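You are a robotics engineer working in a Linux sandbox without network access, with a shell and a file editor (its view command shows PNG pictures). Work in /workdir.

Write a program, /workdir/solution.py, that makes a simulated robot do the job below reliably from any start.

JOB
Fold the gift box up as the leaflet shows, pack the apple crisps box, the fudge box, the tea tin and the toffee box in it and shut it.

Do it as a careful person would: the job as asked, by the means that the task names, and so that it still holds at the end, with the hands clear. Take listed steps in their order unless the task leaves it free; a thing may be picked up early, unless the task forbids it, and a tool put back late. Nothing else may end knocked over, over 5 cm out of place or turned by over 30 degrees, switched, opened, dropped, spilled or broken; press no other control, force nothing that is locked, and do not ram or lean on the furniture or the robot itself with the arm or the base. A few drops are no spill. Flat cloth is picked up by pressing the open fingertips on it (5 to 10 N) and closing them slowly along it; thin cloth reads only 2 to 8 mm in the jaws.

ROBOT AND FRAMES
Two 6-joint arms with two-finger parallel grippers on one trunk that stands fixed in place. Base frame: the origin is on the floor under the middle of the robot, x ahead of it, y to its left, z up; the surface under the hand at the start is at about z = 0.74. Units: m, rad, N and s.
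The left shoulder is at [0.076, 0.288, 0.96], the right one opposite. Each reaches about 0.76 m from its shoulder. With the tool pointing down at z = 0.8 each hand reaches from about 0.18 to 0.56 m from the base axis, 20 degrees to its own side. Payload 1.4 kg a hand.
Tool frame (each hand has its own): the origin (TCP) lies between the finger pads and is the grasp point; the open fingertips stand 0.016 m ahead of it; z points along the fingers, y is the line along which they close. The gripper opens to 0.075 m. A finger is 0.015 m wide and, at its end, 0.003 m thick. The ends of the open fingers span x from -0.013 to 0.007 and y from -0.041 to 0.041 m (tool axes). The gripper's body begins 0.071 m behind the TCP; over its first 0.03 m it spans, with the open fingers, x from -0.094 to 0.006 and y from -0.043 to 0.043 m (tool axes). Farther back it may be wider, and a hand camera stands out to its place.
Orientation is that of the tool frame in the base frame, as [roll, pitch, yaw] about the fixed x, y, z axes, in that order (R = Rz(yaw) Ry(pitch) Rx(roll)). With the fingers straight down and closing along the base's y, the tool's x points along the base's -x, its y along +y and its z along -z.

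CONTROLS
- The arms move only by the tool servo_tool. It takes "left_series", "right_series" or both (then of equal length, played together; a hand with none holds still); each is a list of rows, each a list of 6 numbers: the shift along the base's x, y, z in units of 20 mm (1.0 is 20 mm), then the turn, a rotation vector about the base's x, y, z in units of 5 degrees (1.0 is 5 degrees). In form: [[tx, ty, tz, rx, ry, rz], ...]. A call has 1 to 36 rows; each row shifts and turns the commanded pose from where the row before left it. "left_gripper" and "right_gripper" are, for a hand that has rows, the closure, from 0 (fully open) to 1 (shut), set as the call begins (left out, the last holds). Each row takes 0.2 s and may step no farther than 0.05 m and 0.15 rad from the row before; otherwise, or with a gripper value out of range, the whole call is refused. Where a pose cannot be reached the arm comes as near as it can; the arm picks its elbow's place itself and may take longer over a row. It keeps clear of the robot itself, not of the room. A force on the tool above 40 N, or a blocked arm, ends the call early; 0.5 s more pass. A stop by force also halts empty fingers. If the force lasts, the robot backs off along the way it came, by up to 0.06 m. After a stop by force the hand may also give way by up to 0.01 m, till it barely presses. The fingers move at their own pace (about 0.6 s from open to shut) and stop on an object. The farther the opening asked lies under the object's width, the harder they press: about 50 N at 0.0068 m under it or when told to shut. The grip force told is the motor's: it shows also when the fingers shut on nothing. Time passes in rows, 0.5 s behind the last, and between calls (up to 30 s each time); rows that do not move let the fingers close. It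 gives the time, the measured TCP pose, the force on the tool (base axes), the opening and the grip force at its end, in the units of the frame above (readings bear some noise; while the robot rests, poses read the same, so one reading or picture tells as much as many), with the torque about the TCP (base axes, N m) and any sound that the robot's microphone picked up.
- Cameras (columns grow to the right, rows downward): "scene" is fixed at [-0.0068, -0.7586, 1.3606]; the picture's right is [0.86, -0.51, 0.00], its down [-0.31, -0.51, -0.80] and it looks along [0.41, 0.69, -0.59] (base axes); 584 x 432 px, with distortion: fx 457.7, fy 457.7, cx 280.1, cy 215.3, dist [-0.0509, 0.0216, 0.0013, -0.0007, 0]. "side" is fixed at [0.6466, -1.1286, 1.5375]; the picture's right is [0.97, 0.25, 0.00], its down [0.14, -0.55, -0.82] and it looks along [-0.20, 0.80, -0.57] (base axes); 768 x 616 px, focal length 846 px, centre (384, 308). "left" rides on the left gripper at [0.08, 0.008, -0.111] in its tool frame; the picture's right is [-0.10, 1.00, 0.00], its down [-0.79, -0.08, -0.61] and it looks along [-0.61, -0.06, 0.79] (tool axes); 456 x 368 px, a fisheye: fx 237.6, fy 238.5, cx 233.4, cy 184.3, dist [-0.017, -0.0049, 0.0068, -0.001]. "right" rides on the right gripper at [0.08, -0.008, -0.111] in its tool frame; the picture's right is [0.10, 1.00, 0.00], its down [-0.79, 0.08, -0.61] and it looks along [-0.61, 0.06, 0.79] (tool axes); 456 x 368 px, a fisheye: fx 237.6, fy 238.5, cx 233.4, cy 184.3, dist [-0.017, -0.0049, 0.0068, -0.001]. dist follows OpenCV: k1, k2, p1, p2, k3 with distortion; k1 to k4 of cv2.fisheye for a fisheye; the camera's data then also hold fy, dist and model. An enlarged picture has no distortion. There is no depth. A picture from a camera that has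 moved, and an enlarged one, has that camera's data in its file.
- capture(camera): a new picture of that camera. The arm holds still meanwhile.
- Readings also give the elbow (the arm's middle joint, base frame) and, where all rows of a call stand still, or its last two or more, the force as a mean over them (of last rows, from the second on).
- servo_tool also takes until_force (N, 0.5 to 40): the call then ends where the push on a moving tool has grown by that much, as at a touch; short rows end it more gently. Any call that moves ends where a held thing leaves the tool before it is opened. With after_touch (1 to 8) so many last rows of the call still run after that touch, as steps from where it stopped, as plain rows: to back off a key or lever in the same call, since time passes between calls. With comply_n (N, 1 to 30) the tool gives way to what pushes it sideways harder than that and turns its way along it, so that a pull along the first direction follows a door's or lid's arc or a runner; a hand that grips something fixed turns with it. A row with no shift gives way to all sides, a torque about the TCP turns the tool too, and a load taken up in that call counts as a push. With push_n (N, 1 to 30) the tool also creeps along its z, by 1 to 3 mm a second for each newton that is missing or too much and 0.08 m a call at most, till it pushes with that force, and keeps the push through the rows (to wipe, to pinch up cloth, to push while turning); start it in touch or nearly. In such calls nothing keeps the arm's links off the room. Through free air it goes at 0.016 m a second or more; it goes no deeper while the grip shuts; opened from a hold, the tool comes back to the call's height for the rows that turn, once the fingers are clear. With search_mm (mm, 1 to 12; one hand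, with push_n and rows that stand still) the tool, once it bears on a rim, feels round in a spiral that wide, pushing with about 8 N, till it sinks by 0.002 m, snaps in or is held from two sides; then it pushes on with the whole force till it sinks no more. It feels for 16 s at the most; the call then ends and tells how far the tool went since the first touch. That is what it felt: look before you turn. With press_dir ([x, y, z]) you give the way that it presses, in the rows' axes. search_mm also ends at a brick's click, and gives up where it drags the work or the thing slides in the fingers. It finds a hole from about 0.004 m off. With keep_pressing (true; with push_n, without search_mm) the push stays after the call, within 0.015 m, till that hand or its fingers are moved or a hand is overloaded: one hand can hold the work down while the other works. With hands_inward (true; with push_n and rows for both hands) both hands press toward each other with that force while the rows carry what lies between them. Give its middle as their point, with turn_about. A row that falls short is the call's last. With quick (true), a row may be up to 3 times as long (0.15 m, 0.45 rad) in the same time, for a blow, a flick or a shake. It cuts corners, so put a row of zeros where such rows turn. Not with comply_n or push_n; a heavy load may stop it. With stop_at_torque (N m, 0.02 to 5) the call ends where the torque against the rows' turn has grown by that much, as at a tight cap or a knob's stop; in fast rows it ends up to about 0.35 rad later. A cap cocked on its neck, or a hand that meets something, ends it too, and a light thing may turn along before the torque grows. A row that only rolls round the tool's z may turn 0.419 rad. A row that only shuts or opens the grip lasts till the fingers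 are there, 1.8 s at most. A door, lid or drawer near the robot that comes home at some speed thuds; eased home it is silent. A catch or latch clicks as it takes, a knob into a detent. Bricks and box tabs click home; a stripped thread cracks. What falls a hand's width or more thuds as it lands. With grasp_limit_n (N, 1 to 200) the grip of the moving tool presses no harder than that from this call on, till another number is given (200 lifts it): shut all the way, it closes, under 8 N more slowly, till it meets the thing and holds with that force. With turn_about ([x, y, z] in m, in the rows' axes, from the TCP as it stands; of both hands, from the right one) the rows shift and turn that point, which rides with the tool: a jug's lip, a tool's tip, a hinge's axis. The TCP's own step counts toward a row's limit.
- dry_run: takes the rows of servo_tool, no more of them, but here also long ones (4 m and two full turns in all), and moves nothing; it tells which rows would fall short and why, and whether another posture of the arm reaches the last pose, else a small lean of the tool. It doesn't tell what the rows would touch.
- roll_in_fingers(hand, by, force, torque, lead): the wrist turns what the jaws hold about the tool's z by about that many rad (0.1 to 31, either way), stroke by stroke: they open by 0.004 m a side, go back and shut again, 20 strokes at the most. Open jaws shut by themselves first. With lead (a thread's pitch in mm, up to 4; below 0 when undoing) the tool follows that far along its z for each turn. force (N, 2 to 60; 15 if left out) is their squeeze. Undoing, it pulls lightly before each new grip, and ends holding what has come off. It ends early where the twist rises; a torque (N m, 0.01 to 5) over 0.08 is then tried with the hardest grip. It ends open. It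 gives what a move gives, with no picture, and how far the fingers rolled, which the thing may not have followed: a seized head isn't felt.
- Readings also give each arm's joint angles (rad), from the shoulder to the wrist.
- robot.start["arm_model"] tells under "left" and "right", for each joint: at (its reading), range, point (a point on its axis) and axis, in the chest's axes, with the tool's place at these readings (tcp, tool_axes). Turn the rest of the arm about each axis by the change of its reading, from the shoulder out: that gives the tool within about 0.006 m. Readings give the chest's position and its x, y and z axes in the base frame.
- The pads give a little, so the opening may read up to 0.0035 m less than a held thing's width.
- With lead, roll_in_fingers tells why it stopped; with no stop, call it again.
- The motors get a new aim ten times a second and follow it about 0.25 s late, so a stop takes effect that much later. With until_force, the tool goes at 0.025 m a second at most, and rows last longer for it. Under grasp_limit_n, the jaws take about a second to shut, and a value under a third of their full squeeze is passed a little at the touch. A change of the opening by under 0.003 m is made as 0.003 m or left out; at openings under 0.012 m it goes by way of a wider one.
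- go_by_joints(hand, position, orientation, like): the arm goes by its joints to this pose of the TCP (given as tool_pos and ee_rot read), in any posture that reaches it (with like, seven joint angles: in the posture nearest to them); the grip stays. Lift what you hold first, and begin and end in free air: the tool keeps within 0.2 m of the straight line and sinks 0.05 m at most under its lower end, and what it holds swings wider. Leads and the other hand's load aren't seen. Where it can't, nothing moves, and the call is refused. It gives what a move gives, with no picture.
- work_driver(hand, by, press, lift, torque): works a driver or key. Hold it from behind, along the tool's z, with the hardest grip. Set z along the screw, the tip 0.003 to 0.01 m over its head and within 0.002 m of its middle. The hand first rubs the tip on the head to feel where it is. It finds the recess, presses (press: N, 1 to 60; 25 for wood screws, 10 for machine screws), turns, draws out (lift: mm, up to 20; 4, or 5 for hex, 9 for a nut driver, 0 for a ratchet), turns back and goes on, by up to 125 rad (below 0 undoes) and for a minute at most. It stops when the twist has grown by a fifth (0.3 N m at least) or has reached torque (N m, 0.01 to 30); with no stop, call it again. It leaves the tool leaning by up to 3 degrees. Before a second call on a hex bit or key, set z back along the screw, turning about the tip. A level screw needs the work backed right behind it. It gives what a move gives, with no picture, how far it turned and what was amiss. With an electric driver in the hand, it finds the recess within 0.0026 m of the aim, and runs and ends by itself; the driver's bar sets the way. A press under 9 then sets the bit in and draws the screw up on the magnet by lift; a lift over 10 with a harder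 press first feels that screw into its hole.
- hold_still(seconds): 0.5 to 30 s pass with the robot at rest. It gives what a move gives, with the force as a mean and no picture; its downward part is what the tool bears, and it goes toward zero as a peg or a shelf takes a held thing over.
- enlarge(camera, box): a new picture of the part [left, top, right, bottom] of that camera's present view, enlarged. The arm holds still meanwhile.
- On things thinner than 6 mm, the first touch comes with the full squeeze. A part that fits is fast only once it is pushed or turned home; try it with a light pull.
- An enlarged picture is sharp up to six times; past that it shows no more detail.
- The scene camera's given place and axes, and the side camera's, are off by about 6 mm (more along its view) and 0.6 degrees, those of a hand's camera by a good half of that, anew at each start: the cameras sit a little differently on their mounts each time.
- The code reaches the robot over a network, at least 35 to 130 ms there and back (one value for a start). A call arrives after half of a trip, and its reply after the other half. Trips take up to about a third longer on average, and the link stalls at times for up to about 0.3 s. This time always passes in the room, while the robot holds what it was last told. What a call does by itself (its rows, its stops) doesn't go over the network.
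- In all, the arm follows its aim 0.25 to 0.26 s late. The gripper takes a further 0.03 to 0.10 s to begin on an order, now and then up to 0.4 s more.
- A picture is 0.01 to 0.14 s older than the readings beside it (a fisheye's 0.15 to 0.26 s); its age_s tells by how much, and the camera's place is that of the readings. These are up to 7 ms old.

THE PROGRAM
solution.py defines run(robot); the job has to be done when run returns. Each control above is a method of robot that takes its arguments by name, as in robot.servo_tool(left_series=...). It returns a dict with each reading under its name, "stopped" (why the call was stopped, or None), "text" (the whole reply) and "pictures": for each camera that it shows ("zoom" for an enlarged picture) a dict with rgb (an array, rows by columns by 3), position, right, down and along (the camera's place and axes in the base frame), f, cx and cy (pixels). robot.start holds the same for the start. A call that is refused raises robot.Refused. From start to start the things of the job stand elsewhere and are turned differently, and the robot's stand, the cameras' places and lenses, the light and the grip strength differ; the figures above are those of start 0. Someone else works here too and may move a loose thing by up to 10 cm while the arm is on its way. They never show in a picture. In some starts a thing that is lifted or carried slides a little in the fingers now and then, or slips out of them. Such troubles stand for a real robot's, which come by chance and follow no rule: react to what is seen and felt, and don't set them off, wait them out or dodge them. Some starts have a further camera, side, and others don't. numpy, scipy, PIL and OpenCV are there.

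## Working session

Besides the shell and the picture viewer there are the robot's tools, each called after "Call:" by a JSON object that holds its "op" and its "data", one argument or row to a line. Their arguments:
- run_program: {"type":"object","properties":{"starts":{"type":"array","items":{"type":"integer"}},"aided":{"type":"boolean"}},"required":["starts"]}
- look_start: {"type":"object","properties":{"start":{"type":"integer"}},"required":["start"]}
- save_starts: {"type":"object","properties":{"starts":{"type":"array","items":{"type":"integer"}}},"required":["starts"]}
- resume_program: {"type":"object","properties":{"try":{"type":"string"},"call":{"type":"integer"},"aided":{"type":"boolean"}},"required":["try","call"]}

Start 0 reads:
clock: 0.0
left_tool_pos: [0.3221, 0.0779, 0.9559]
left_ee_rot: [3.141, -0.002, 3.138]
left_wrist_force: [1.2, -0.1, 0.2]
left_torque: [0.0, -0.03, 0.01]
left_opening: 0.0752
left_grip_force: 0.0
left_joint angles: [0.627, 0.415, 0.0, 1.419, 1.309, 1.569, 0.623]
left_elbow: [0.162, 0.226, 1.2021]
right_tool_pos: [0.3253, -0.2236, 1.0066]
right_ee_rot: [3.137, 0.0, 3.14]
right_wrist_force: [-0.2, -0.4, 0.8]
right_torque: [0.01, 0.03, -0.02]
right_opening: 0.0752
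right_grip_force: 0.1
right_joint angles: [0.239, 0.182, 0.0, 1.522, 1.438, 1.566, 0.241]
right_elbow: [0.1261, -0.284, 1.22]
chest position: [-0.0001, -0.0, 0.9599]
chest axes: [[1.0, 0.0, 0.0], [0.0, 1.0, 0.0], [0.0, 0.0, 1.0]]
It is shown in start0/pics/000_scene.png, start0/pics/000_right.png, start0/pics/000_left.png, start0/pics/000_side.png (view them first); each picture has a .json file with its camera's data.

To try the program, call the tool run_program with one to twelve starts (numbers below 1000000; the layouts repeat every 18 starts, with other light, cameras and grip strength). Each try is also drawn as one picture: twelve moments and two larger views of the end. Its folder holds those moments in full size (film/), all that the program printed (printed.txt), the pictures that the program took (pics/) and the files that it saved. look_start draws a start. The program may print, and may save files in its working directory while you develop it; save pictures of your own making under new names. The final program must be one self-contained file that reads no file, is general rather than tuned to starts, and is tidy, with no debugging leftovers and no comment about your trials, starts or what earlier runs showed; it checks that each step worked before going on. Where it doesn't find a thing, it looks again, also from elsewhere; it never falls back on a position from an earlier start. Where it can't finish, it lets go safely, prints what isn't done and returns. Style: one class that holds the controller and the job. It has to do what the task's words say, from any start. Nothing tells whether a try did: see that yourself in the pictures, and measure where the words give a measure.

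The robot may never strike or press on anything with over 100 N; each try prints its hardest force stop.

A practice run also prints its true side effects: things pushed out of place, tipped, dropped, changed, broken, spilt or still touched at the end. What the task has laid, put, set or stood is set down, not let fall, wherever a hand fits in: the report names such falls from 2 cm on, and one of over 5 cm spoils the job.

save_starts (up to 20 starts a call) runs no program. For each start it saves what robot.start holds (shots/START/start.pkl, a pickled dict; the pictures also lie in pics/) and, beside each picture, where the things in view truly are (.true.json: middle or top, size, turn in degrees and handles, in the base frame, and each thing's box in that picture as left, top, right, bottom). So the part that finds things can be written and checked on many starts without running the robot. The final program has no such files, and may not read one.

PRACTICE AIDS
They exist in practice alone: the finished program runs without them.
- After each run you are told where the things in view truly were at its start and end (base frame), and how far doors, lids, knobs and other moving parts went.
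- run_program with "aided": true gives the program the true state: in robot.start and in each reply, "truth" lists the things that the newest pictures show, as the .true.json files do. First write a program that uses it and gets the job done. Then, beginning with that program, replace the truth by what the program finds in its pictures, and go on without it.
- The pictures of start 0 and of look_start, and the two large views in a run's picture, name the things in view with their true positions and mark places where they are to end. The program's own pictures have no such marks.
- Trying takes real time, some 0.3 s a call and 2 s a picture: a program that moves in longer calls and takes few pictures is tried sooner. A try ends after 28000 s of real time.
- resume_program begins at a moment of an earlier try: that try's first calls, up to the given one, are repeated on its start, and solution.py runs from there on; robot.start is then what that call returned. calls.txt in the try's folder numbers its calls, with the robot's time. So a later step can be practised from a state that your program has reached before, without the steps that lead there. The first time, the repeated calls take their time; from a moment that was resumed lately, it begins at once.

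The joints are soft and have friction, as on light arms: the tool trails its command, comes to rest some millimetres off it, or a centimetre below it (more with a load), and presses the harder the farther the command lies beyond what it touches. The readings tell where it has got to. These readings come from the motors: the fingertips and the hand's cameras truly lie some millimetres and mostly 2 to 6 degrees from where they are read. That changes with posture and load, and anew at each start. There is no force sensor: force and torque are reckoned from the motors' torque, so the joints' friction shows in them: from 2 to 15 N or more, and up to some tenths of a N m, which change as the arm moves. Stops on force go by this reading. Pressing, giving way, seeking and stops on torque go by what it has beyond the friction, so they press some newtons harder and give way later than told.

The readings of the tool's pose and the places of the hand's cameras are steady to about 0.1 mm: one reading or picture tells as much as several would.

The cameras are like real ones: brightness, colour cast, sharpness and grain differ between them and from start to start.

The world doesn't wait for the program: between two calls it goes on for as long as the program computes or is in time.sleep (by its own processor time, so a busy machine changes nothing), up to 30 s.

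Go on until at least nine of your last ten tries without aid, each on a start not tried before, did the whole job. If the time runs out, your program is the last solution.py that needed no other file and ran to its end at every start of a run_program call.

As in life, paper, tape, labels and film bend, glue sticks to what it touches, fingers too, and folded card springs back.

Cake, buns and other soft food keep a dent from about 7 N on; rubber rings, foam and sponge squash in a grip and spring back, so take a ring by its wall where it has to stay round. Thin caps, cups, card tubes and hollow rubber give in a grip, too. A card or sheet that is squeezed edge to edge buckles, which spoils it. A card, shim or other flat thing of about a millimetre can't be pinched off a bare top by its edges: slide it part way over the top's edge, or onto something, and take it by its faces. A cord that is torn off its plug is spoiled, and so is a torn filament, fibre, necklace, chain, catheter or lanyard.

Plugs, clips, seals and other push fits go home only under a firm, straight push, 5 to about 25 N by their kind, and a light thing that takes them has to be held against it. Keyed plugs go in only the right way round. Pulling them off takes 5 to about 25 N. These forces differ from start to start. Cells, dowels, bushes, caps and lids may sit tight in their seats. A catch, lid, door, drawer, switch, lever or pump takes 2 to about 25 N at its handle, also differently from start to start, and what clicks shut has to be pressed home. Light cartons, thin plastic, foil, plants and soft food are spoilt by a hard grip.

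```bash
cd /workdir; ls -laR . | head -60; nproc; free -g; python3 -V
```

```text
.:
total 16
drwxr-xr-x  4 agent agent 4096 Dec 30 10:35 .
drwxr-xr-x 22 root  root  4096 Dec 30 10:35 ..
drwxr-xr-x  2 agent agent 4096 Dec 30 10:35 pics
drwxr-xr-x  3 agent agent 4096 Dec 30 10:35 start0

./pics:
total 8
drwxr-xr-x 2 agent agent 4096 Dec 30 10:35 .
drwxr-xr-x 4 agent agent 4096 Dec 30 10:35 ..

./start0:
total 12
drwxr-xr-x 3 agent agent 4096 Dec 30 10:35 .
drwxr-xr-x 4 agent agent 4096 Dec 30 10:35 ..
drwxr-xr-x 2 agent agent 4096 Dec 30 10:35 pics

./start0/pics:
total 1604
drwxr-xr-x 2 agent agent   4096 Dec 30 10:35 .
drwxr-xr-x 3 agent agent   4096 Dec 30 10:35 ..
-rw-r--r-- 1 agent agent    274 Jan  1  1970 000_left.json
-rw-r--r-- 1 agent agent 258068 Jan  1  1970 000_left.png
-rw-r--r-- 1 agent agent    273 Jan  1  1970 000_right.json
-rw-r--r-- 1 agent agent 253429 Jan  1  1970 000_right.png
-rw-r--r-- 1 agent agent    277 Jan  1  1970 000_scene.json
-rw-r--r-- 1 agent agent 364978 Jan  1  1970 000_scene.png
-rw-r--r-- 1 agent agent    197 Jan  1  1970 000_side.json
-rw-r--r-- 1 agent agent 729510 Jan  1  1970 000_side.png
2
               total        used        free      shared  buff/cache   available
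Mem:               3           0           3           0           0           3
Swap:              0           0           0
Python 3.13.15
```

View /workdir/start0/pics/000_scene.png

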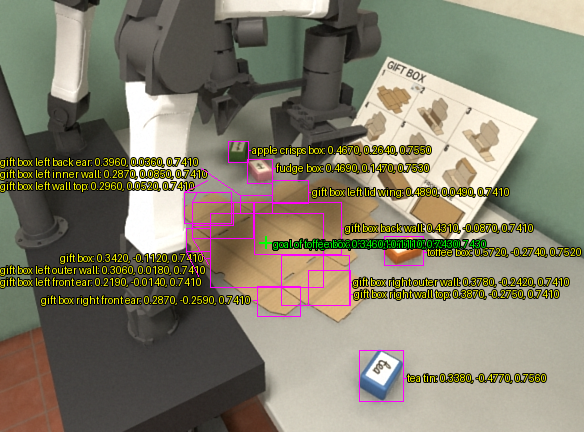

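View /workdir/start0/pics/000_side.png

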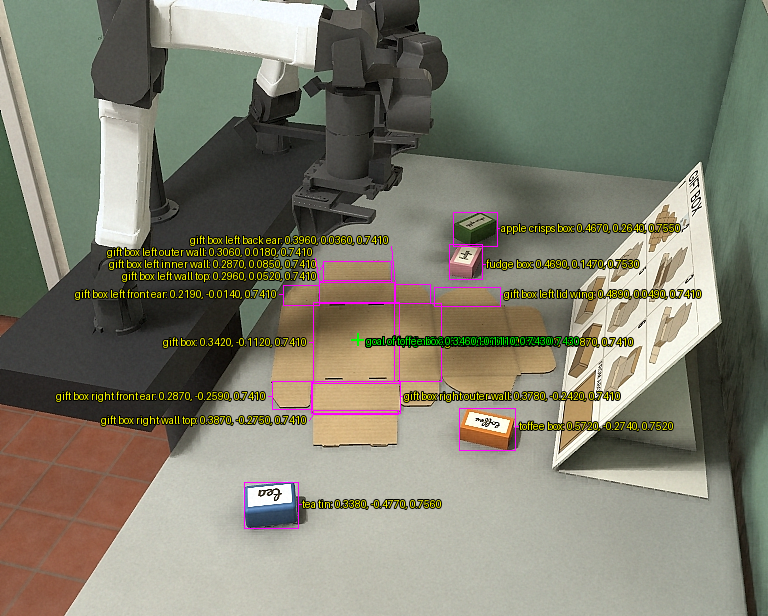

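View /workdir/start0/pics/000_left.png

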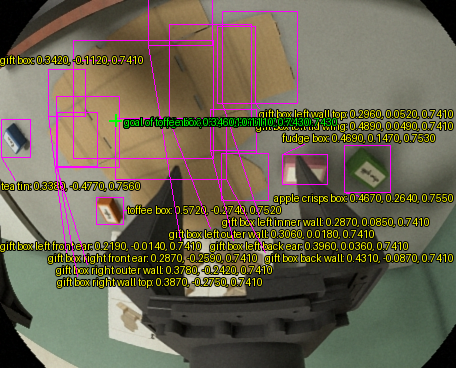

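View /workdir/start0/pics/000_right.png

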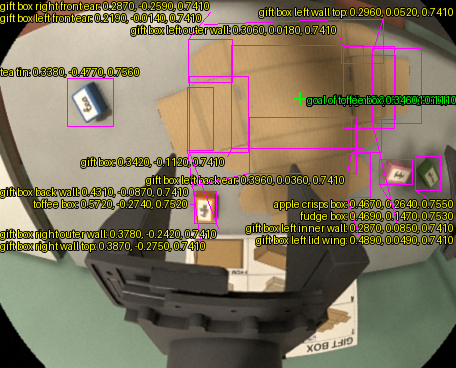

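Call:
{"op": "save_starts", "data": {
  "starts": [0,1,2,3,4,5,6,7,8,9,10,11,12,13,14,15,16,17]
}}

```text
shots/0: start.pkl, pics/000_scene.true.json, pics/000_right.true.json, pics/000_left.true.json, pics/000_side.true.json
shots/1: start.pkl, pics/000_scene.true.json, pics/000_right.true.json, pics/000_left.true.json, pics/000_side.true.json
shots/2: start.pkl, pics/000_scene.true.json, pics/000_right.true.json, pics/000_left.true.json, pics/000_side.true.json
shots/3: start.pkl, pics/000_scene.true.json, pics/000_right.true.json, pics/000_left.true.json, pics/000_side.true.json
shots/4: start.pkl, pics/000_scene.true.json, pics/000_right.true.json, pics/000_left.true.json, pics/000_side.true.json
shots/5: start.pkl, pics/000_scene.true.json, pics/000_right.true.json, pics/000_left.true.json, pics/000_side.true.json
shots/6: start.pkl, pics/000_scene.true.json, pics/000_right.true.json, pics/000_left.true.json, pics/000_side.true.json
shots/7: start.pkl, pics/000_scene.true.json, pics/000_right.true.json, pics/000_left.true.json, pics/000_side.true.json
shots/8: start.pkl, pics/000_scene.true.json, pics/000_right.true.json, pics/000_left.true.json, pics/000_side.true.json
shots/9: start.pkl, pics/000_scene.true.json, pics/000_right.true.json, pics/000_left.true.json, pics/000_side.true.json
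shots/10: start.pkl, pics/000_scene.true.json, pics/000_right.true.json, pics/000_left.true.json, pics/000_side.true.json
shots/11: start.pkl, pics/000_scene.true.json, pics/000_right.true.json, pics/000_left.true.json, pics/000_side.true.json
shots/12: start.pkl, pics/000_scene.true.json, pics/000_right.true.json, pics/000_left.true.json, pics/000_side.true.json
shots/13: start.pkl, pics/000_scene.true.json, pics/000_right.true.json, pics/000_left.true.json, pics/000_side.true.json
shots/14: start.pkl, pics/000_scene.true.json, pics/000_right.true.json, pics/000_left.true.json, pics/000_side.true.json
shots/15: start.pkl, pics/000_scene.true.json, pics/000_right.true.json, pics/000_left.true.json, pics/000_side.true.json
shots/16: start.pkl, pics/000_scene.true.json, pics/000_right.true.json, pics/000_left.true.json, pics/000_side.true.json
shots/17: start.pkl, pics/000_scene.true.json, pics/000_right.true.json, pics/000_left.true.json, pics/000_side.true.json
```

```bash
cd /workdir; cat start0/pics/*.json; ls -R shots | head -40
```

```text
{"position": [0.2405, 0.0853, 1.0664], "right": [0.1001, 0.995, -0.0001], "down": [0.7888, -0.0793, 0.6095], "along": [0.6064, -0.061, -0.7929], "f": 237.6, "cx": 233.4, "cy": 184.3, "fy": 238.5, "dist": [-0.017, -0.0049, 0.0068, -0.001], "model": "fisheye", "age_s": 0.158}{"position": [0.2451, -0.2329, 1.117], "right": [-0.0973, 0.9953, 0.0056], "down": [0.7879, 0.0736, 0.6114], "along": [0.6081, 0.0639, -0.7913], "f": 237.6, "cx": 233.4, "cy": 184.3, "fy": 238.5, "dist": [-0.017, -0.0049, 0.0068, -0.001], "model": "fisheye", "age_s": 0.19}{"position": [-0.0068, -0.7586, 1.3606], "right": [0.8574, -0.5146, 0.0], "down": [-0.306, -0.5099, -0.804], "along": [0.4138, 0.6893, -0.5947], "f": 457.7, "cx": 280.1, "cy": 215.3, "fy": 457.7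, "dist": [-0.0509, 0.0216, 0.0013, -0.0007, 0], "model": "radial", "age_s": 0.089}{"position": [0.6466, -1.1286, 1.5375], "right": [0.9693, 0.2457, 0.0], "down": [0.1397, -0.551, -0.8227], "along": [-0.2021, 0.7975, -0.5685], "f": 846.2, "cx": 384.0, "cy": 308.0, "age_s": 0.074}shots:
0
1
10
11
12
13
14
15
16
17
2
3
4
5
6
7
8
9

shots/0:
pics
start.pkl

shots/0/pics:
000_left.json
000_left.png
000_left.true.json
000_right.json
000_right.png
000_right.true.json
000_scene.json
000_scene.png
000_scene.true.json
000_side.json
000_side.png
000_side.true.json

shots/1:
pics
```

```bash
cd /workdir; cat shots/0/pics/000_side.true.json; echo; python3 -c "
import pickle
s=pickle.load(open('shots/0/start.pkl','rb'))
for k,v in s.items():
    if k!='pictures': print(k, v)
print({k:{a:(b.shape if hasattr(b,'shape') and b.ndim>1 else b) for a,b in v.items()} for k,v in s['pictures'].items()})
"
```

```text
{"time_s": 0.0, "things": [{"name": "gift box", "centre": [0.342, -0.112, 0.741], "size": [0.206, 0.123, 0.003], "yaw": -74.0, "tilt": 0, "foot_top_z": [0.74, 0.743], "box": [313, 302, 399, 383]}, {"name": "apple crisps box", "centre": [0.467, 0.264, 0.755], "size": [0.07, 0.044, 0.03], "yaw": 56.0, "tilt": 0, "foot_top_z": [0.74, 0.77], "box": [453, 212, 497, 246]}, {"name": "gift box inside", "top": [0.346, -0.111, 0.743], "size": [0.162, 0.096], "yaw": -74.0}, {"name": "fudge box", "centre": [0.469, 0.147, 0.753], "size": [0.068, 0.042, 0.026], "yaw": 85.0, "tilt": 0, "foot_top_z": [0.74, 0.766], "box": [449, 244, 482, 279]}, {"name": "tea tin", "centre": [0.338, -0.477, 0.756], "size": [0.062, 0.044, 0.032], "yaw": -158.0, "tilt": 0, "foot_top_z": [0.74, 0.772], "box": [244, 482, 298, 528]}, {"name": "toffee box", "centre": [0.572, -0.274, 0.752], "size": [0.066, 0.04, 0.024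], "yaw": 176.0, "tilt": 0, "foot_top_z": [0.74, 0.764], "box": [459, 408, 515, 450]}, {"name": "gift box left wall top", "centre": [0.296, 0.052, 0.741], "moves": "turns", "axis": [0.96, 0.27, 0.0], "pivot": [0.297, 0.048, 0.741], "now": 0.0, "shut_open": [90.0, 0.0], "box": [323, 280, 391, 282]}, {"name": "gift box left inner wall", "centre": [0.287, 0.085, 0.741], "handles": [[0.281, 0.107, 0.741]], "moves": "turns", "axis": [0.96, 0.27, 0.0], "pivot": [0.295, 0.055, 0.741], "now": 0.0, "shut_open": [90.0, 0.0], "box": [323, 261, 391, 280]}, {"name": "gift box left outer wall", "centre": [0.306, 0.018, 0.741], "moves": "turns", "axis": [0.96, 0.27, 0.0], "pivot": [0.314, -0.012, 0.741], "now": 0.0, "shut_open": [90.0, 0.0], "box": [319, 282, 394, 303]}, {"name": "gift box left back ear", "centre": [0.396, 0.036, 0.741], "handles": [[0.386, 0.056, 0.741]], "moves": "turns", "axis": [0.96, 0.27, 0.0], "pivot": [0.405, 0.01, 0.741], "now": 0.0, "shut_open": [90.0, 0.0], "box": [395, 284, 430, 303]}, {"name": "gift box left front ear", "centre": [0.219, -0.014, 0.741], "handles": [[0.217, 0.009, 0.741]], "moves": "turns", "axis": [0.96, 0.27, 0.0], "pivot": [0.225, -0.041, 0.741], "now": -0.0, "shut_open": [90.0, 0.0], "box": [283, 285, 319, 305]}, {"name": "gift box right front ear", "centre": [0.287, -0.259, 0.741], "handles": [[0.297, -0.279, 0.741]], "moves": "turns", "axis": [-0.96, -0.27, 0.0], "pivot": [0.278, -0.233, 0.741], "now": -0.0, "shut_open": [90.0, 0.0], "box": [272, 381, 312, 409]}, {"name": "gift box right outer wall", "centre": [0.378, -0.242, 0.741], "moves": "turns", "axis": [-0.96, -0.27, 0.0], "pivot": [0.369, -0.211, 0.741], "now": 0.0, "shut_open": [90.0, 0.0], "box": [311, 381, 400, 413]}, {"name": "gift box left lid wing", "centre": [0.489, 0.049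, 0.741], "handles": [[0.496, 0.074, 0.741]], "moves": "turns", "axis": [0.96, 0.27, 0.0], "pivot": [0.493, 0.026, 0.741], "now": 0.0, "shut_open": [90.0, 0.0], "box": [434, 287, 500, 306]}, {"name": "gift box right wall top", "centre": [0.387, -0.275, 0.741], "moves": "turns", "axis": [-0.96, -0.27, 0.0], "pivot": [0.386, -0.272, 0.741], "now": 0.0, "shut_open": [90.0, 0.0], "box": [313, 410, 398, 414]}, {"name": "gift box back wall", "centre": [0.431, -0.087, 0.741], "moves": "turns", "axis": [0.27, -0.96, 0.0], "pivot": [0.401, -0.095, 0.741], "now": -0.0, "shut_open": [90.0, 0.0], "box": [394, 303, 441, 381]}]}
stopped None
text clock: 0.0
left_tool_pos: [0.3221, 0.0779, 0.9559]
left_ee_rot: [3.141, -0.002, 3.138]
left_wrist_force: [1.2, -0.1, 0.2]
left_torque: [0.0, -0.03, 0.01]
left_opening: 0.0752
left_grip_force: 0.0
left_joint angles: [0.627, 0.415, 0.0, 1.419, 1.309, 1.569, 0.623]
left_elbow: [0.162, 0.226, 1.2021]
right_tool_pos: [0.3253, -0.2236, 1.0066]
right_ee_rot: [3.137, 0.0, 3.14]
right_wrist_force: [-0.2, -0.4, 0.8]
right_torque: [0.01, 0.03, -0.02]
right_opening: 0.0752
right_grip_force: 0.1
right_joint angles: [0.239, 0.182, 0.0, 1.522, 1.438, 1.566, 0.241]
right_elbow: [0.1261, -0.284, 1.22]
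chest position: [-0.0001, -0.0, 0.9599]
chest axes: [[1.0, 0.0, 0.0], [0.0, 1.0, 0.0], [0.0, 0.0, 1.0]]
clock 0.0
left_tool_pos [0.3221, 0.0779, 0.9559]
left_ee_rot [3.141, -0.002, 3.138]
left_wrist_force [1.2, -0.1, 0.2]
left_torque [0.0, -0.03, 0.01]
left_opening 0.0752
left_grip_force 0.0
left_joint angles [0.627, 0.415, 0.0, 1.419, 1.309, 1.569, 0.623]
left_elbow [0.162, 0.226, 1.2021]
right_tool_pos [0.3253, -0.2236, 1.0066]
right_ee_rot [3.137, 0.0, 3.14]
right_wrist_force [-0.2, -0.4, 0.8]
right_torque [0.01, 0.03, -0.02]
right_opening 0.0752
right_grip_force 0.1
right_joint angles [0.239, 0.182, 0.0, 1.522, 1.438, 1.566, 0.241]
right_elbow [0.1261, -0.284, 1.22]
chest position [-0.0001, -0.0, 0.9599]
chest axes [[1.0, 0.0, 0.0], [0.0, 1.0, 0.0], [0.0, 0.0, 1.0]]
arm_model {'left': {'at': [0.62727, 0.41486, 0.0, 1.41825, 1.30935, 1.56905, 0.62343], 'range': [[-2.58309, 3.01942], [-1.53589, 2.05949], [0.0, 0.0], [0.03491, 3.05433], [-1.53589, 1.53589], [0.03491, 3.10669], [-2.05949, 2.05949]], 'point': [[0.06, 0.3, -0.0409], [0.0762, 0.2882, 0.0], [0.0762, 0.2882, 0.0], [0.1623, 0.2258, 0.2416], [0.3665, 0.0778, 0.236], [0.3985, 0.0547, 0.1619], [0.3664, 0.0778, 0.1267]], 'axis': [[0.0, 0.0, -1.0], [0.5869, 0.8096, 0.0], [0.0, 0.0, 0.0], [0.5869, 0.8096, 0.0], [0.5869, 0.8096, 0.0], [0.8096, -0.5869, -0.001], [0.0019, 0.0008, 1.0]], 'slides': [False, False, False, False, False, False, False], 'tcp': [0.3222, 0.0779, -0.0042], 'tool_axes': [[-1.0, 0.0038, 0.0019], [0.0038, 1.0, -0.0008], [-0.0019, -0.0008, -1.0]]}, 'right': {'at': [0.23928, 0.18082, 0.0, 1.52193, 1.43745, 1.56626, 0.24086], 'range': [[-2.58309, 3.01942], [-1.53589, 2.05949], [0.0, 0.0], [0.03491, 3.05433], [-1.53589, 1.53589], [0.03491, 3.10669], [-2.05949, 2.05949]], 'point': [[0.06, -0.3, -0.0409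], [0.0794, -0.2952, 0.0], [0.0794, -0.2952, 0.0], [0.1255, -0.284, 0.2597], [0.3692, -0.2246, 0.287], [0.4076, -0.2152, 0.213], [0.3693, -0.2244, 0.1777]], 'axis': [[0.0, 0.0, 1.0], [-0.237, 0.9715, 0.0], [0.0, 0.0, 0.0], [-0.237, 0.9715, 0.0], [-0.237, 0.9715, 0.0], [-0.9715, -0.237, -0.0014], [0.0003, 0.0048, -1.0]], 'slides': [False, False, False, False, False, False, False], 'tcp': [0.3253, -0.2237, 0.0466], 'tool_axes': [[-1.0, 0.0016, -0.0003], [0.0016, 1.0, 0.0048], [0.0003, 0.0048, -1.0]]}}
{'scene': {'position': array([-0.0068, -0.7586,  1.3606]), 'right': array([ 0.8574, -0.5146,  0.    ]), 'down': array([-0.306 , -0.5099, -0.804 ]), 'along': array([ 0.4138,  0.6893, -0.5947]), 'f': 457.7, 'cx': 280.1, 'cy': 215.3, 'fy': 457.7, 'dist': array([-0.0509,  0.0216,  0.0013, -0.0007,  0.    ]), 'model': 'radial', 'age_s': 0.089, 'rgb': (432, 584, 3)}, 'right': {'position': array([ 0.2451, -0.2329,  1.117 ]), 'right': array([-0.0973,  0.9953,  0.0056]), 'down': array([0.7879, 0.0736, 0.6114]), 'along': array([ 0.6081,  0.0639, -0.7913]), 'f': 237.6, 'cx': 233.4, 'cy': 184.3, 'fy': 238.5, 'dist': array([-0.017 , -0.0049,  0.0068, -0.001 ]), 'model': 'fisheye', 'age_s': 0.19, 'rgb': (368, 456, 3)}, 'left': {'position': array([0.2405, 0.0853, 1.0664]), 'right': array([ 1.001e-01,  9.950e-01, -1.000e-04]), 'down': array([ 0.7888, -0.0793,  0.6095]), 'along': array([ 0.6064, -0.061 , -0.7929]), 'f': 237.6, 'cx': 233.4, 'cy': 184.3, 'fy': 238.5, 'dist': array([-0.017 , -0.0049,  0.0068, -0.001 ]), 'model': 'fisheye', 'age_s': 0.158, 'rgb': (368, 456, 3)}, 'side': {'position': array([ 0.6466, -1.1286,  1.5375]), 'right': array([0.9693, 0.2457, 0.    ]), 'down': array([ 0.1397, -0.551 , -0.8227]), 'along': array([-0.2021,  0.7975, -0.5685]), 'f': 846.2, 'cx': 384.0, 'cy': 308.0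, 'age_s': 0.074, 'rgb': (616, 768, 3)}}
```

View /workdir/shots/0/pics/000_side.png

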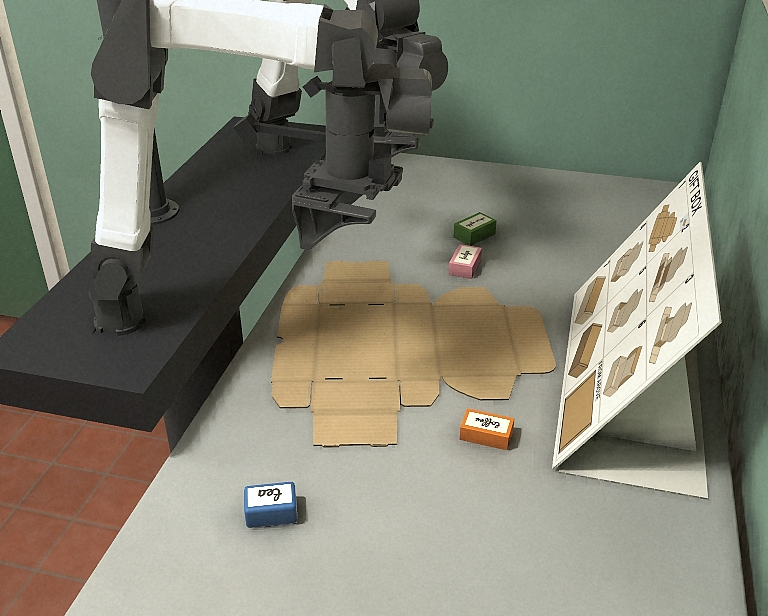

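```bash
cd /workdir; mkdir -p dev; cat > dev/mont.py <<'E'
from PIL import Image
import sys
def mont(files,out,cols=3,scale=1.0,crop=None):
    ims=[Image.open(f).convert('RGB') for f in files]
    if crop: ims=[i.crop(crop) for i in ims]
    w=max(i.width for i in ims);h=max(i.height for i in ims)
    w2,h2=int(w*scale),int(h*scale)
    rows=(len(ims)+cols-1)//cols
    M=Image.new('RGB',(w2*cols,h2*rows))
    for k,i in enumerate(ims):
        M.paste(i.resize((int(i.width*scale),int(i.height*scale)),Image.LANCZOS),((k%cols)*w2,(k//cols)*h2))
    M.save(out)
if __name__=='__main__':
    mont(sys.argv[4:],sys.argv[1],int(sys.argv[2]),float(sys.argv[3]))
E
python3 dev/mont.py pics/m1.png 3 1 $(for i in 0 1 2 3 4 5 6 7 8; do echo shots/$i/pics/000_scene.png; done)
python3 dev/mont.py pics/m2.png 3 1 $(for i in 9 10 11 12 13 14 15 16 17; do echo shots/$i/pics/000_scene.png; done)
python3 - <<'E'
import json,pickle
for i in range(18):
    T={}
    for c in ['scene','side','left','right']:
        for t in json.load(open(f'shots/{i}/pics/000_{c}.true.json'))['things']: T[t['name']]=t
    s=pickle.load(open(f'shots/{i}/start.pkl','rb'))
    print(i,s['left_tool_pos'],s['right_tool_pos'],s['chest position'],s['pictures']['scene']['position'],s['pictures']['scene']['rgb'].shape, s['pictures']['left']['rgb'].shape)
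    for n,t in T.items():
        if 'size' in t: print('   ',n,t.get('centre',t.get('top')),t['size'],t['yaw'])
E
cat > solution.py <<'E'
def run(robot):
    robot.enlarge(camera="scene", box=[340,40,560,250])
    robot.enlarge(camera="scene", box=[360,60,460,140])
    robot.enlarge(camera="scene", box=[430,70,550,170])
    robot.enlarge(camera="scene", box=[345,110,465,210])
    robot.enlarge(camera="scene", box=[400,140,520,240])
    robot.enlarge(camera="side", box=[260,250,570,460])
E
```

```text
0 [0.3221, 0.0779, 0.9559] [0.3253, -0.2236, 1.0066] [-0.0001, -0.0, 0.9599] [-0.0068 -0.7586  1.3606] (432, 584, 3) (368, 456, 3)
    gift box [0.342, -0.112, 0.741] [0.206, 0.123, 0.003] -74.0
    apple crisps box [0.467, 0.264, 0.755] [0.07, 0.044, 0.03] 56.0
    gift box inside [0.346, -0.111, 0.743] [0.162, 0.096] -74.0
    fudge box [0.469, 0.147, 0.753] [0.068, 0.042, 0.026] 85.0
    tea tin [0.338, -0.477, 0.756] [0.062, 0.044, 0.032] -158.0
    toffee box [0.572, -0.274, 0.752] [0.066, 0.04, 0.024] 176.0
1 [0.3443, 0.2612, 0.9886] [0.2856, -0.4329, 0.9493] [0.0001, -0.0001, 0.9599] [ 0.1803 -0.5967  1.5863] (432, 584, 3) (368, 456, 3)
    gift box [0.353, 0.136, 0.741] [0.206, 0.123, 0.003] -106.0
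    apple crisps box [0.522, 0.425, 0.755] [0.07, 0.044, 0.03] -43.0
    gift box inside [0.357, 0.135, 0.743] [0.162, 0.096] -106.0
    fudge box [0.54, 0.287, 0.753] [0.068, 0.042, 0.026] 6.0
    tea tin [0.472, -0.351, 0.756] [0.062, 0.044, 0.032] 117.0
    toffee box [0.602, -0.275, 0.752] [0.066, 0.04, 0.024] -156.0
2 [0.3526, 0.1783, 0.9515] [0.2639, -0.4565, 0.99] [-0.0001, 0.0001, 0.9598] [ 0.6872 -0.6887  1.5084] (432, 584, 3) (368, 456, 3)
    gift box [0.318, -0.043, 0.741] [0.206, 0.123, 0.003] -59.0
    apple crisps box [0.395, 0.31, 0.755] [0.07, 0.044, 0.03] 5.0
    gift box inside [0.322, -0.041, 0.743] [0.162, 0.096] -59.0
    fudge box [0.599, 0.378, 0.753] [0.068, 0.042, 0.026] 95.0
    tea tin [0.624, -0.303, 0.756] [0.062, 0.044, 0.032] -35.0
    toffee box [0.53, -0.193, 0.752] [0.066, 0.04, 0.024] 110.0
3 [0.302, 0.3945, 0.9488] [0.2025, -0.5173, 0.9725] [0.0, -0.0001, 0.96] [0.0059 0.4097 1.6635] (432, 584, 3) (368, 456, 3)
    gift box [0.404, -0.202, 0.741] [0.206, 0.123, 0.003] -60.0
    apple crisps box [0.638, 0.273, 0.755] [0.07, 0.044, 0.03] -42.0
    gift box inside [0.408, -0.2, 0.743] [0.162, 0.096] -60.0
    fudge box [0.512, 0.107, 0.753] [0.068, 0.042, 0.026] 18.0
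    tea tin [0.645, -0.379, 0.756] [0.062, 0.044, 0.032] 169.0
    toffee box [0.626, -0.567, 0.752] [0.066, 0.04, 0.024] 85.0
4 [0.2717, 0.448, 1.0007] [0.3366, -0.2056, 0.9895] [0.0, 0.0001, 0.9601] [ 0.2051 -1.0712  1.5725] (432, 584, 3) (368, 456, 3)
    gift box [0.426, -0.054, 0.741] [0.206, 0.123, 0.003] -56.0
    apple crisps box [0.384, 0.227, 0.755] [0.07, 0.044, 0.03] -172.0
    gift box inside [0.429, -0.051, 0.743] [0.162, 0.096] -56.0
    fudge box [0.627, 0.295, 0.753] [0.068, 0.042, 0.026] 179.0
    tea tin [0.51, -0.407, 0.756] [0.062, 0.044, 0.032] 159.0
    toffee box [0.73, -0.201, 0.752] [0.066, 0.04, 0.024] 44.0
5 [0.2731, 0.0243, 0.9883] [0.2932, -0.2633, 0.9517] [0.0001, -0.0001, 0.9599] [0.6747 0.3566 1.574 ] (432, 584, 3) (368, 456, 3)
    gift box [0.304, -0.066, 0.741] [0.206, 0.123, 0.003] -119.0
    apple crisps box [0.404, 0.214, 0.755] [0.07, 0.044, 0.03] -54.0
    gift box inside [0.307, -0.068, 0.743] [0.162, 0.096] -119.0
    fudge box [0.554, 0.044, 0.753] [0.068, 0.042, 0.026] 81.0
    tea tin [0.42, -0.559, 0.756] [0.062, 0.044, 0.032] -13.0
    toffee box [0.413, -0.341, 0.752] [0.066, 0.04, 0.024] -100.0
6 [0.2686, 0.0501, 0.9519] [0.3254, -0.2239, 0.9955] [0.0003, -0.0002, 0.9598] [-0.0311 -1.0602  1.6495] (432, 584, 3) (368, 456, 3)
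    gift box [0.388, -0.132, 0.741] [0.206, 0.123, 0.003] -64.0
    apple crisps box [0.586, 0.159, 0.755] [0.07, 0.044, 0.03] 161.0
    gift box inside [0.392, -0.13, 0.743] [0.162, 0.096] -64.0
    fudge box [0.328, 0.277, 0.753] [0.068, 0.042, 0.026] -89.0
    tea tin [0.637, -0.442, 0.756] [0.062, 0.044, 0.032] -158.0
    toffee box [0.356, -0.412, 0.752] [0.066, 0.04, 0.024] -166.0
7 [0.3486, 0.1866, 0.9515] [0.3209, -0.0936, 0.9512] [0.0002, 0.0001, 0.96] [ 0.2051 -0.6481  1.3826] (432, 584, 3) (368, 456, 3)
    gift box [0.268, 0.026, 0.741] [0.206, 0.123, 0.003] -79.0
    apple crisps box [0.315, 0.445, 0.755] [0.07, 0.044, 0.03] -5.0
    gift box inside [0.272, 0.027, 0.743] [0.162, 0.096] -79.0
    fudge box [0.404, 0.326, 0.753] [0.068, 0.042, 0.026] 176.0
    tea tin [0.305, -0.29, 0.756] [0.062, 0.044, 0.032] -17.0
    toffee box [0.45, -0.153, 0.752] [0.066, 0.04, 0.024] 37.0
8 [0.2679, 0.0556, 0.9776] [0.2414, -0.4844, 1.0199] [-0.0001, 0.0, 0.9603] [0.6352 0.5565 1.4386] (432, 584, 3) (368, 456, 3)
    gift box [0.264, -0.056, 0.741] [0.206, 0.123, 0.003] -76.0
    apple crisps box [0.253, 0.288, 0.755] [0.07, 0.044, 0.03] -28.0
    gift box inside [0.268, -0.055, 0.743] [0.162, 0.096] -76.0
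    fudge box [0.452, 0.18, 0.753] [0.068, 0.042, 0.026] -159.0
    tea tin [0.533, -0.336, 0.756] [0.062, 0.044, 0.032] 16.0
    toffee box [0.487, -0.254, 0.752] [0.066, 0.04, 0.024] -153.0
9 [0.2836, 0.436, 0.9707] [0.2938, -0.5611, 0.9529] [0.0001, -0.0002, 0.96] [ 0.7495 -0.8417  1.4344] (432, 584, 3) (368, 456, 3)
    gift box [0.441, -0.057, 0.741] [0.206, 0.123, 0.003] -70.0
    apple crisps box [0.585, 0.253, 0.755] [0.07, 0.044, 0.03] 116.0
    gift box inside [0.444, -0.055, 0.743] [0.162, 0.096] -70.0
    fudge box [0.693, 0.158, 0.753] [0.068, 0.042, 0.026] -20.0
    tea tin [0.704, -0.42, 0.756] [0.062, 0.044, 0.032] 141.0
    toffee box [0.549, -0.362, 0.752] [0.066, 0.04, 0.024] 40.0
10 [0.2891, 0.4241, 0.9495] [0.2811, -0.574, 0.9529] [-0.0, 0.0, 0.96] [ 0.3409 -0.8004  1.5952] (432, 584, 3) (368, 456, 3)
    gift box [0.45, -0.113, 0.741] [0.206, 0.123, 0.003] -89.0
    apple crisps box [0.632, 0.336, 0.755] [0.07, 0.044, 0.03] 84.0
    gift box inside [0.454, -0.113, 0.743] [0.162, 0.096] -89.0
    fudge box [0.504, 0.205, 0.753] [0.068, 0.042, 0.026] -9.0
    tea tin [0.453, -0.414, 0.756] [0.062, 0.044, 0.032] 147.0
    toffee box [0.737, -0.493, 0.752] [0.066, 0.04, 0.024] -46.0
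11 [0.3269, 0.0761, 0.9516] [0.3243, -0.2254, 0.9515] [-0.0001, 0.0002, 0.96] [-0.0492 -0.9225  1.7271] (432, 584, 3) (368, 456, 3)
    gift box [0.311, -0.088, 0.741] [0.206, 0.123, 0.003] -97.0
    apple crisps box [0.386, 0.217, 0.755] [0.07, 0.044, 0.03] -125.0
    gift box inside [0.315, -0.088, 0.743] [0.162, 0.096] -97.0
    fudge box [0.515, 0.294, 0.753] [0.068, 0.042, 0.026] -150.0
    tea tin [0.402, -0.431, 0.756] [0.062, 0.044, 0.032] -115.0
    toffee box [0.519, -0.364, 0.752] [0.066, 0.04, 0.024] -163.0
12 [0.3133, 0.1133, 0.9873] [0.3114, -0.1169, 0.9514] [0.0, 0.0001, 0.9599] [ 0.1136 -0.6904  1.3761] (432, 584, 3) (368, 456, 3)
    gift box [0.255, 0.02, 0.741] [0.206, 0.123, 0.003] -95.0
    apple crisps box [0.466, 0.319, 0.755] [0.07, 0.044, 0.03] -37.0
    gift box inside [0.259, 0.02, 0.743] [0.162, 0.096] -95.0
    fudge box [0.405, 0.22, 0.753] [0.068, 0.042, 0.026] -168.0
    tea tin [0.362, -0.265, 0.756] [0.062, 0.044, 0.032] -65.0
    toffee box [0.541, -0.244, 0.752] [0.066, 0.04, 0.024] 104.0
13 [0.3762, 0.4475, 0.949] [0.3047, -0.2515, 0.9517] [0.0001, 0.0001, 0.9599] [ 0.7733 -0.7855  1.441 ] (432, 584, 3) (368, 456, 3)
    gift box [0.403, -0.163, 0.741] [0.206, 0.123, 0.003] -69.0
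    apple crisps box [0.571, 0.125, 0.755] [0.07, 0.044, 0.03] 60.0
    gift box inside [0.406, -0.161, 0.743] [0.162, 0.096] -69.0
    fudge box [0.545, 0.253, 0.753] [0.068, 0.042, 0.026] -4.0
    tea tin [0.561, -0.486, 0.756] [0.062, 0.044, 0.032] -70.0
    toffee box [0.579, -0.338, 0.752] [0.066, 0.04, 0.024] -58.0
14 [0.3192, 0.2306, 0.9509] [0.3247, -0.0737, 0.9511] [0.0, -0.0, 0.96] [0.548  0.6397 1.521 ] (432, 584, 3) (368, 456, 3)
    gift box [0.27, 0.069, 0.741] [0.206, 0.123, 0.003] -103.0
    apple crisps box [0.262, 0.368, 0.755] [0.07, 0.044, 0.03] -131.0
    gift box inside [0.274, 0.068, 0.743] [0.162, 0.096] -103.0
    fudge box [0.443, 0.32, 0.753] [0.068, 0.042, 0.026] -89.0
    tea tin [0.549, -0.224, 0.756] [0.062, 0.044, 0.032] -18.0
    toffee box [0.375, -0.272, 0.752] [0.066, 0.04, 0.024] -99.0
15 [0.2595, 0.4675, 1.023] [0.2579, -0.0867, 1.0154] [0.0001, 0.0, 0.9598] [ 0.3344 -0.715   1.3868] (432, 584, 3) (368, 456, 3)
    gift box [0.427, 0.019, 0.741] [0.206, 0.123, 0.003] -99.0
    apple crisps box [0.644, 0.348, 0.755] [0.07, 0.044, 0.03] -29.0
    gift box inside [0.431, 0.019, 0.743] [0.162, 0.096] -99.0
    fudge box [0.605, 0.253, 0.753] [0.068, 0.042, 0.026] -41.0
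    tea tin [0.444, -0.318, 0.756] [0.062, 0.044, 0.032] 88.0
    toffee box [0.575, -0.278, 0.752] [0.066, 0.04, 0.024] 3.0
16 [0.3429, 0.1962, 0.9511] [0.359, -0.4764, 0.9481] [-0.0001, -0.0001, 0.96] [ 0.6554 -0.4786  1.676 ] (432, 584, 3) (368, 456, 3)
    gift box [0.248, 0.049, 0.741] [0.206, 0.123, 0.003] -69.0
    apple crisps box [0.44, 0.392, 0.755] [0.07, 0.044, 0.03] 29.0
    gift box inside [0.252, 0.051, 0.743] [0.162, 0.096] -69.0
    fudge box [0.281, 0.407, 0.753] [0.068, 0.042, 0.026] 106.0
    tea tin [0.544, -0.263, 0.756] [0.062, 0.044, 0.032] 13.0
    toffee box [0.259, -0.307, 0.752] [0.066, 0.04, 0.024] -44.0
17 [0.3518, 0.1801, 0.9515] [0.3229, -0.085, 0.951] [-0.0001, -0.0001, 0.9601] [0.389  0.6032 1.6343] (432, 584, 3) (368, 456, 3)
    gift box [0.305, 0.053, 0.741] [0.206, 0.123, 0.003] -94.0
    apple crisps box [0.312, 0.455, 0.755] [0.07, 0.044, 0.03] -164.0
    gift box inside [0.309, 0.053, 0.743] [0.162, 0.096] -94.0
    fudge box [0.474, 0.261, 0.753] [0.068, 0.042, 0.026] -81.0
    tea tin [0.39, -0.176, 0.756] [0.062, 0.044, 0.032] 65.0
    toffee box [0.351, -0.291, 0.752] [0.066, 0.04, 0.024] 168.0
```

Call:
{"op": "run_program", "data": {
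  "starts": [0]
}}

```text
start 0: the program ran to its end; ended at 1 s after 6 calls; force stops 0; side effects: none; picture: runs/002_start0/film.png
truly, at the start (base frame, m): gift box middle [0.342, -0.112, 0.741], turned -74.0 degrees; apple crisps box middle [0.467, 0.264, 0.755], turned 56.0 degrees; gift box inside top [0.346, -0.111, 0.743], turned -74.0 degrees; fudge box middle [0.469, 0.147, 0.753], turned 85.0 degrees; tea tin middle [0.338, -0.477, 0.756], turned -158.0 degrees; toffee box middle [0.572, -0.274, 0.752], turned 176.0 degrees; gift box left wall top middle [0.296, 0.052, 0.741], turned to 0.0 degrees (shut 90.0, open 0.0); gift box left inner wall middle [0.287, 0.085, 0.741], turned to 0.0 degrees (shut 90.0, open 0.0); gift box left outer wall middle [0.306, 0.018, 0.741], turned to 0.0 degrees (shut 90.0, open 0.0); gift box left back ear middle [0.396, 0.036, 0.741], turned to 0.0 degrees (shut 90.0, open 0.0); gift box left front ear middle [0.219, -0.014, 0.741], turned to -0.0 degrees (shut 90.0, open 0.0); gift box right front ear middle [0.287, -0.259, 0.741], turned to -0.0 degrees (shut 90.0, open 0.0); gift box right outer wall middle [0.378, -0.242, 0.741], turned to 0.0 degrees (shut 90.0, open 0.0); gift box left lid wing middle [0.489, 0.049, 0.741], turned to 0.0 degrees (shut 90.0, open 0.0); gift box right wall top middle [0.387, -0.275, 0.741], turned to 0.0 degrees (shut 90.0, open 0.0); gift box back wall middle [0.431, -0.087, 0.741], turned to -0.0 degrees (shut 90.0, open 0.0)
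truly, at the end (base frame, m): gift box middle [0.342, -0.112, 0.741], turned -74.0 degrees; apple crisps box middle [0.467, 0.264, 0.755], turned 56.0 degrees; gift box inside top [0.346, -0.111, 0.743], turned -74.0 degrees; fudge box middle [0.469, 0.147, 0.753], turned 85.0 degrees; tea tin middle [0.338, -0.477, 0.756], turned -158.0 degrees; toffee box middle [0.572, -0.274, 0.752], turned 176.0 degrees; gift box left wall top middle [0.296, 0.052, 0.741], turned to 0.0 degrees (shut 90.0, open 0.0); gift box left inner wall middle [0.287, 0.085, 0.741], turned to 0.0 degrees (shut 90.0, open 0.0); gift box left outer wall middle [0.306, 0.018, 0.741], turned to 0.0 degrees (shut 90.0, open 0.0); gift box left back ear middle [0.396, 0.036, 0.741], turned to 0.0 degrees (shut 90.0, open 0.0); gift box left front ear middle [0.219, -0.014, 0.741], turned to -0.0 degrees (shut 90.0, open 0.0); gift box right front ear middle [0.287, -0.259, 0.741], turned to -0.0 degrees (shut 90.0, open 0.0); gift box right outer wall middle [0.378, -0.242, 0.741], turned to 0.0 degrees (shut 90.0, open 0.0); gift box left lid wing middle [0.489, 0.049, 0.741], turned to 0.0 degrees (shut 90.0, open 0.0); gift box right wall top middle [0.387, -0.275, 0.741], turned to 0.0 degrees (shut 90.0, open 0.0); gift box back wall middle [0.431, -0.087, 0.741], turned to -0.0 degrees (shut 90.0, open 0.0)
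truly, parts that move: gift box left wall top turns from 90 (shut) to 0 (open) degrees: 0 at the start, 0 to 0 on the way, 0 at the end; gift box left inner wall turns from 90 (shut) to 0 (open) degrees: 0 at the start, 0 to 0 on the way, 0 at the end; gift box left outer wall turns from 90 (shut) to 0 (open) degrees: 0 at the start, 0 to 0 on the way, 0 at the end; gift box left back ear turns from 90 (shut) to 0 (open) degrees: 0 at the start, 0 to 0 on the way, 0 at the end; gift box left front ear turns from 90 (shut) to 0 (open) degrees: -0 at the start, -0 to -0 on the way, -0 at the end; gift box right front ear turns from 90 (shut) to 0 (open) degrees: -0 at the start, -0 to -0 on the way, -0 at the end; gift box right outer wall turns from 90 (shut) to 0 (open) degrees: 0 at the start, 0 to 0 on the way, 0 at the end; gift box left lid wing turns from 90 (shut) to 0 (open) degrees: 0 at the start, 0 to 0 on the way, 0 at the end
```

```bash
cd /workdir; ls -R runs | head -60; cat runs/002_start0/calls.txt
```

```text
runs:
002_start0

runs/002_start0:
calls.txt
film
film.png
pics
printed.txt
solution.py

runs/002_start0/film:
00_0s.png
01_0s.png
02_0s.png
03_0s.png
04_0s.png
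05_0s.png
06_1s.png
07_1s.png
08_1s.png
09_1s.png
10_1s.png
11_1s.png

runs/002_start0/pics:
000_left.json
000_left.png
000_right.json
000_right.png
000_scene.json
000_scene.png
000_side.json
000_side.png
001_zoom.json
001_zoom.png
002_zoom.json
002_zoom.png
003_zoom.json
003_zoom.png
004_zoom.json
004_zoom.png
005_zoom.json
005_zoom.png
006_zoom.json
006_zoom.png
1 0.1 s enlarge
2 0.2 s enlarge
3 0.2 s enlarge
4 0.3 s enlarge
5 0.4 s enlarge
6 0.5 s enlarge
```

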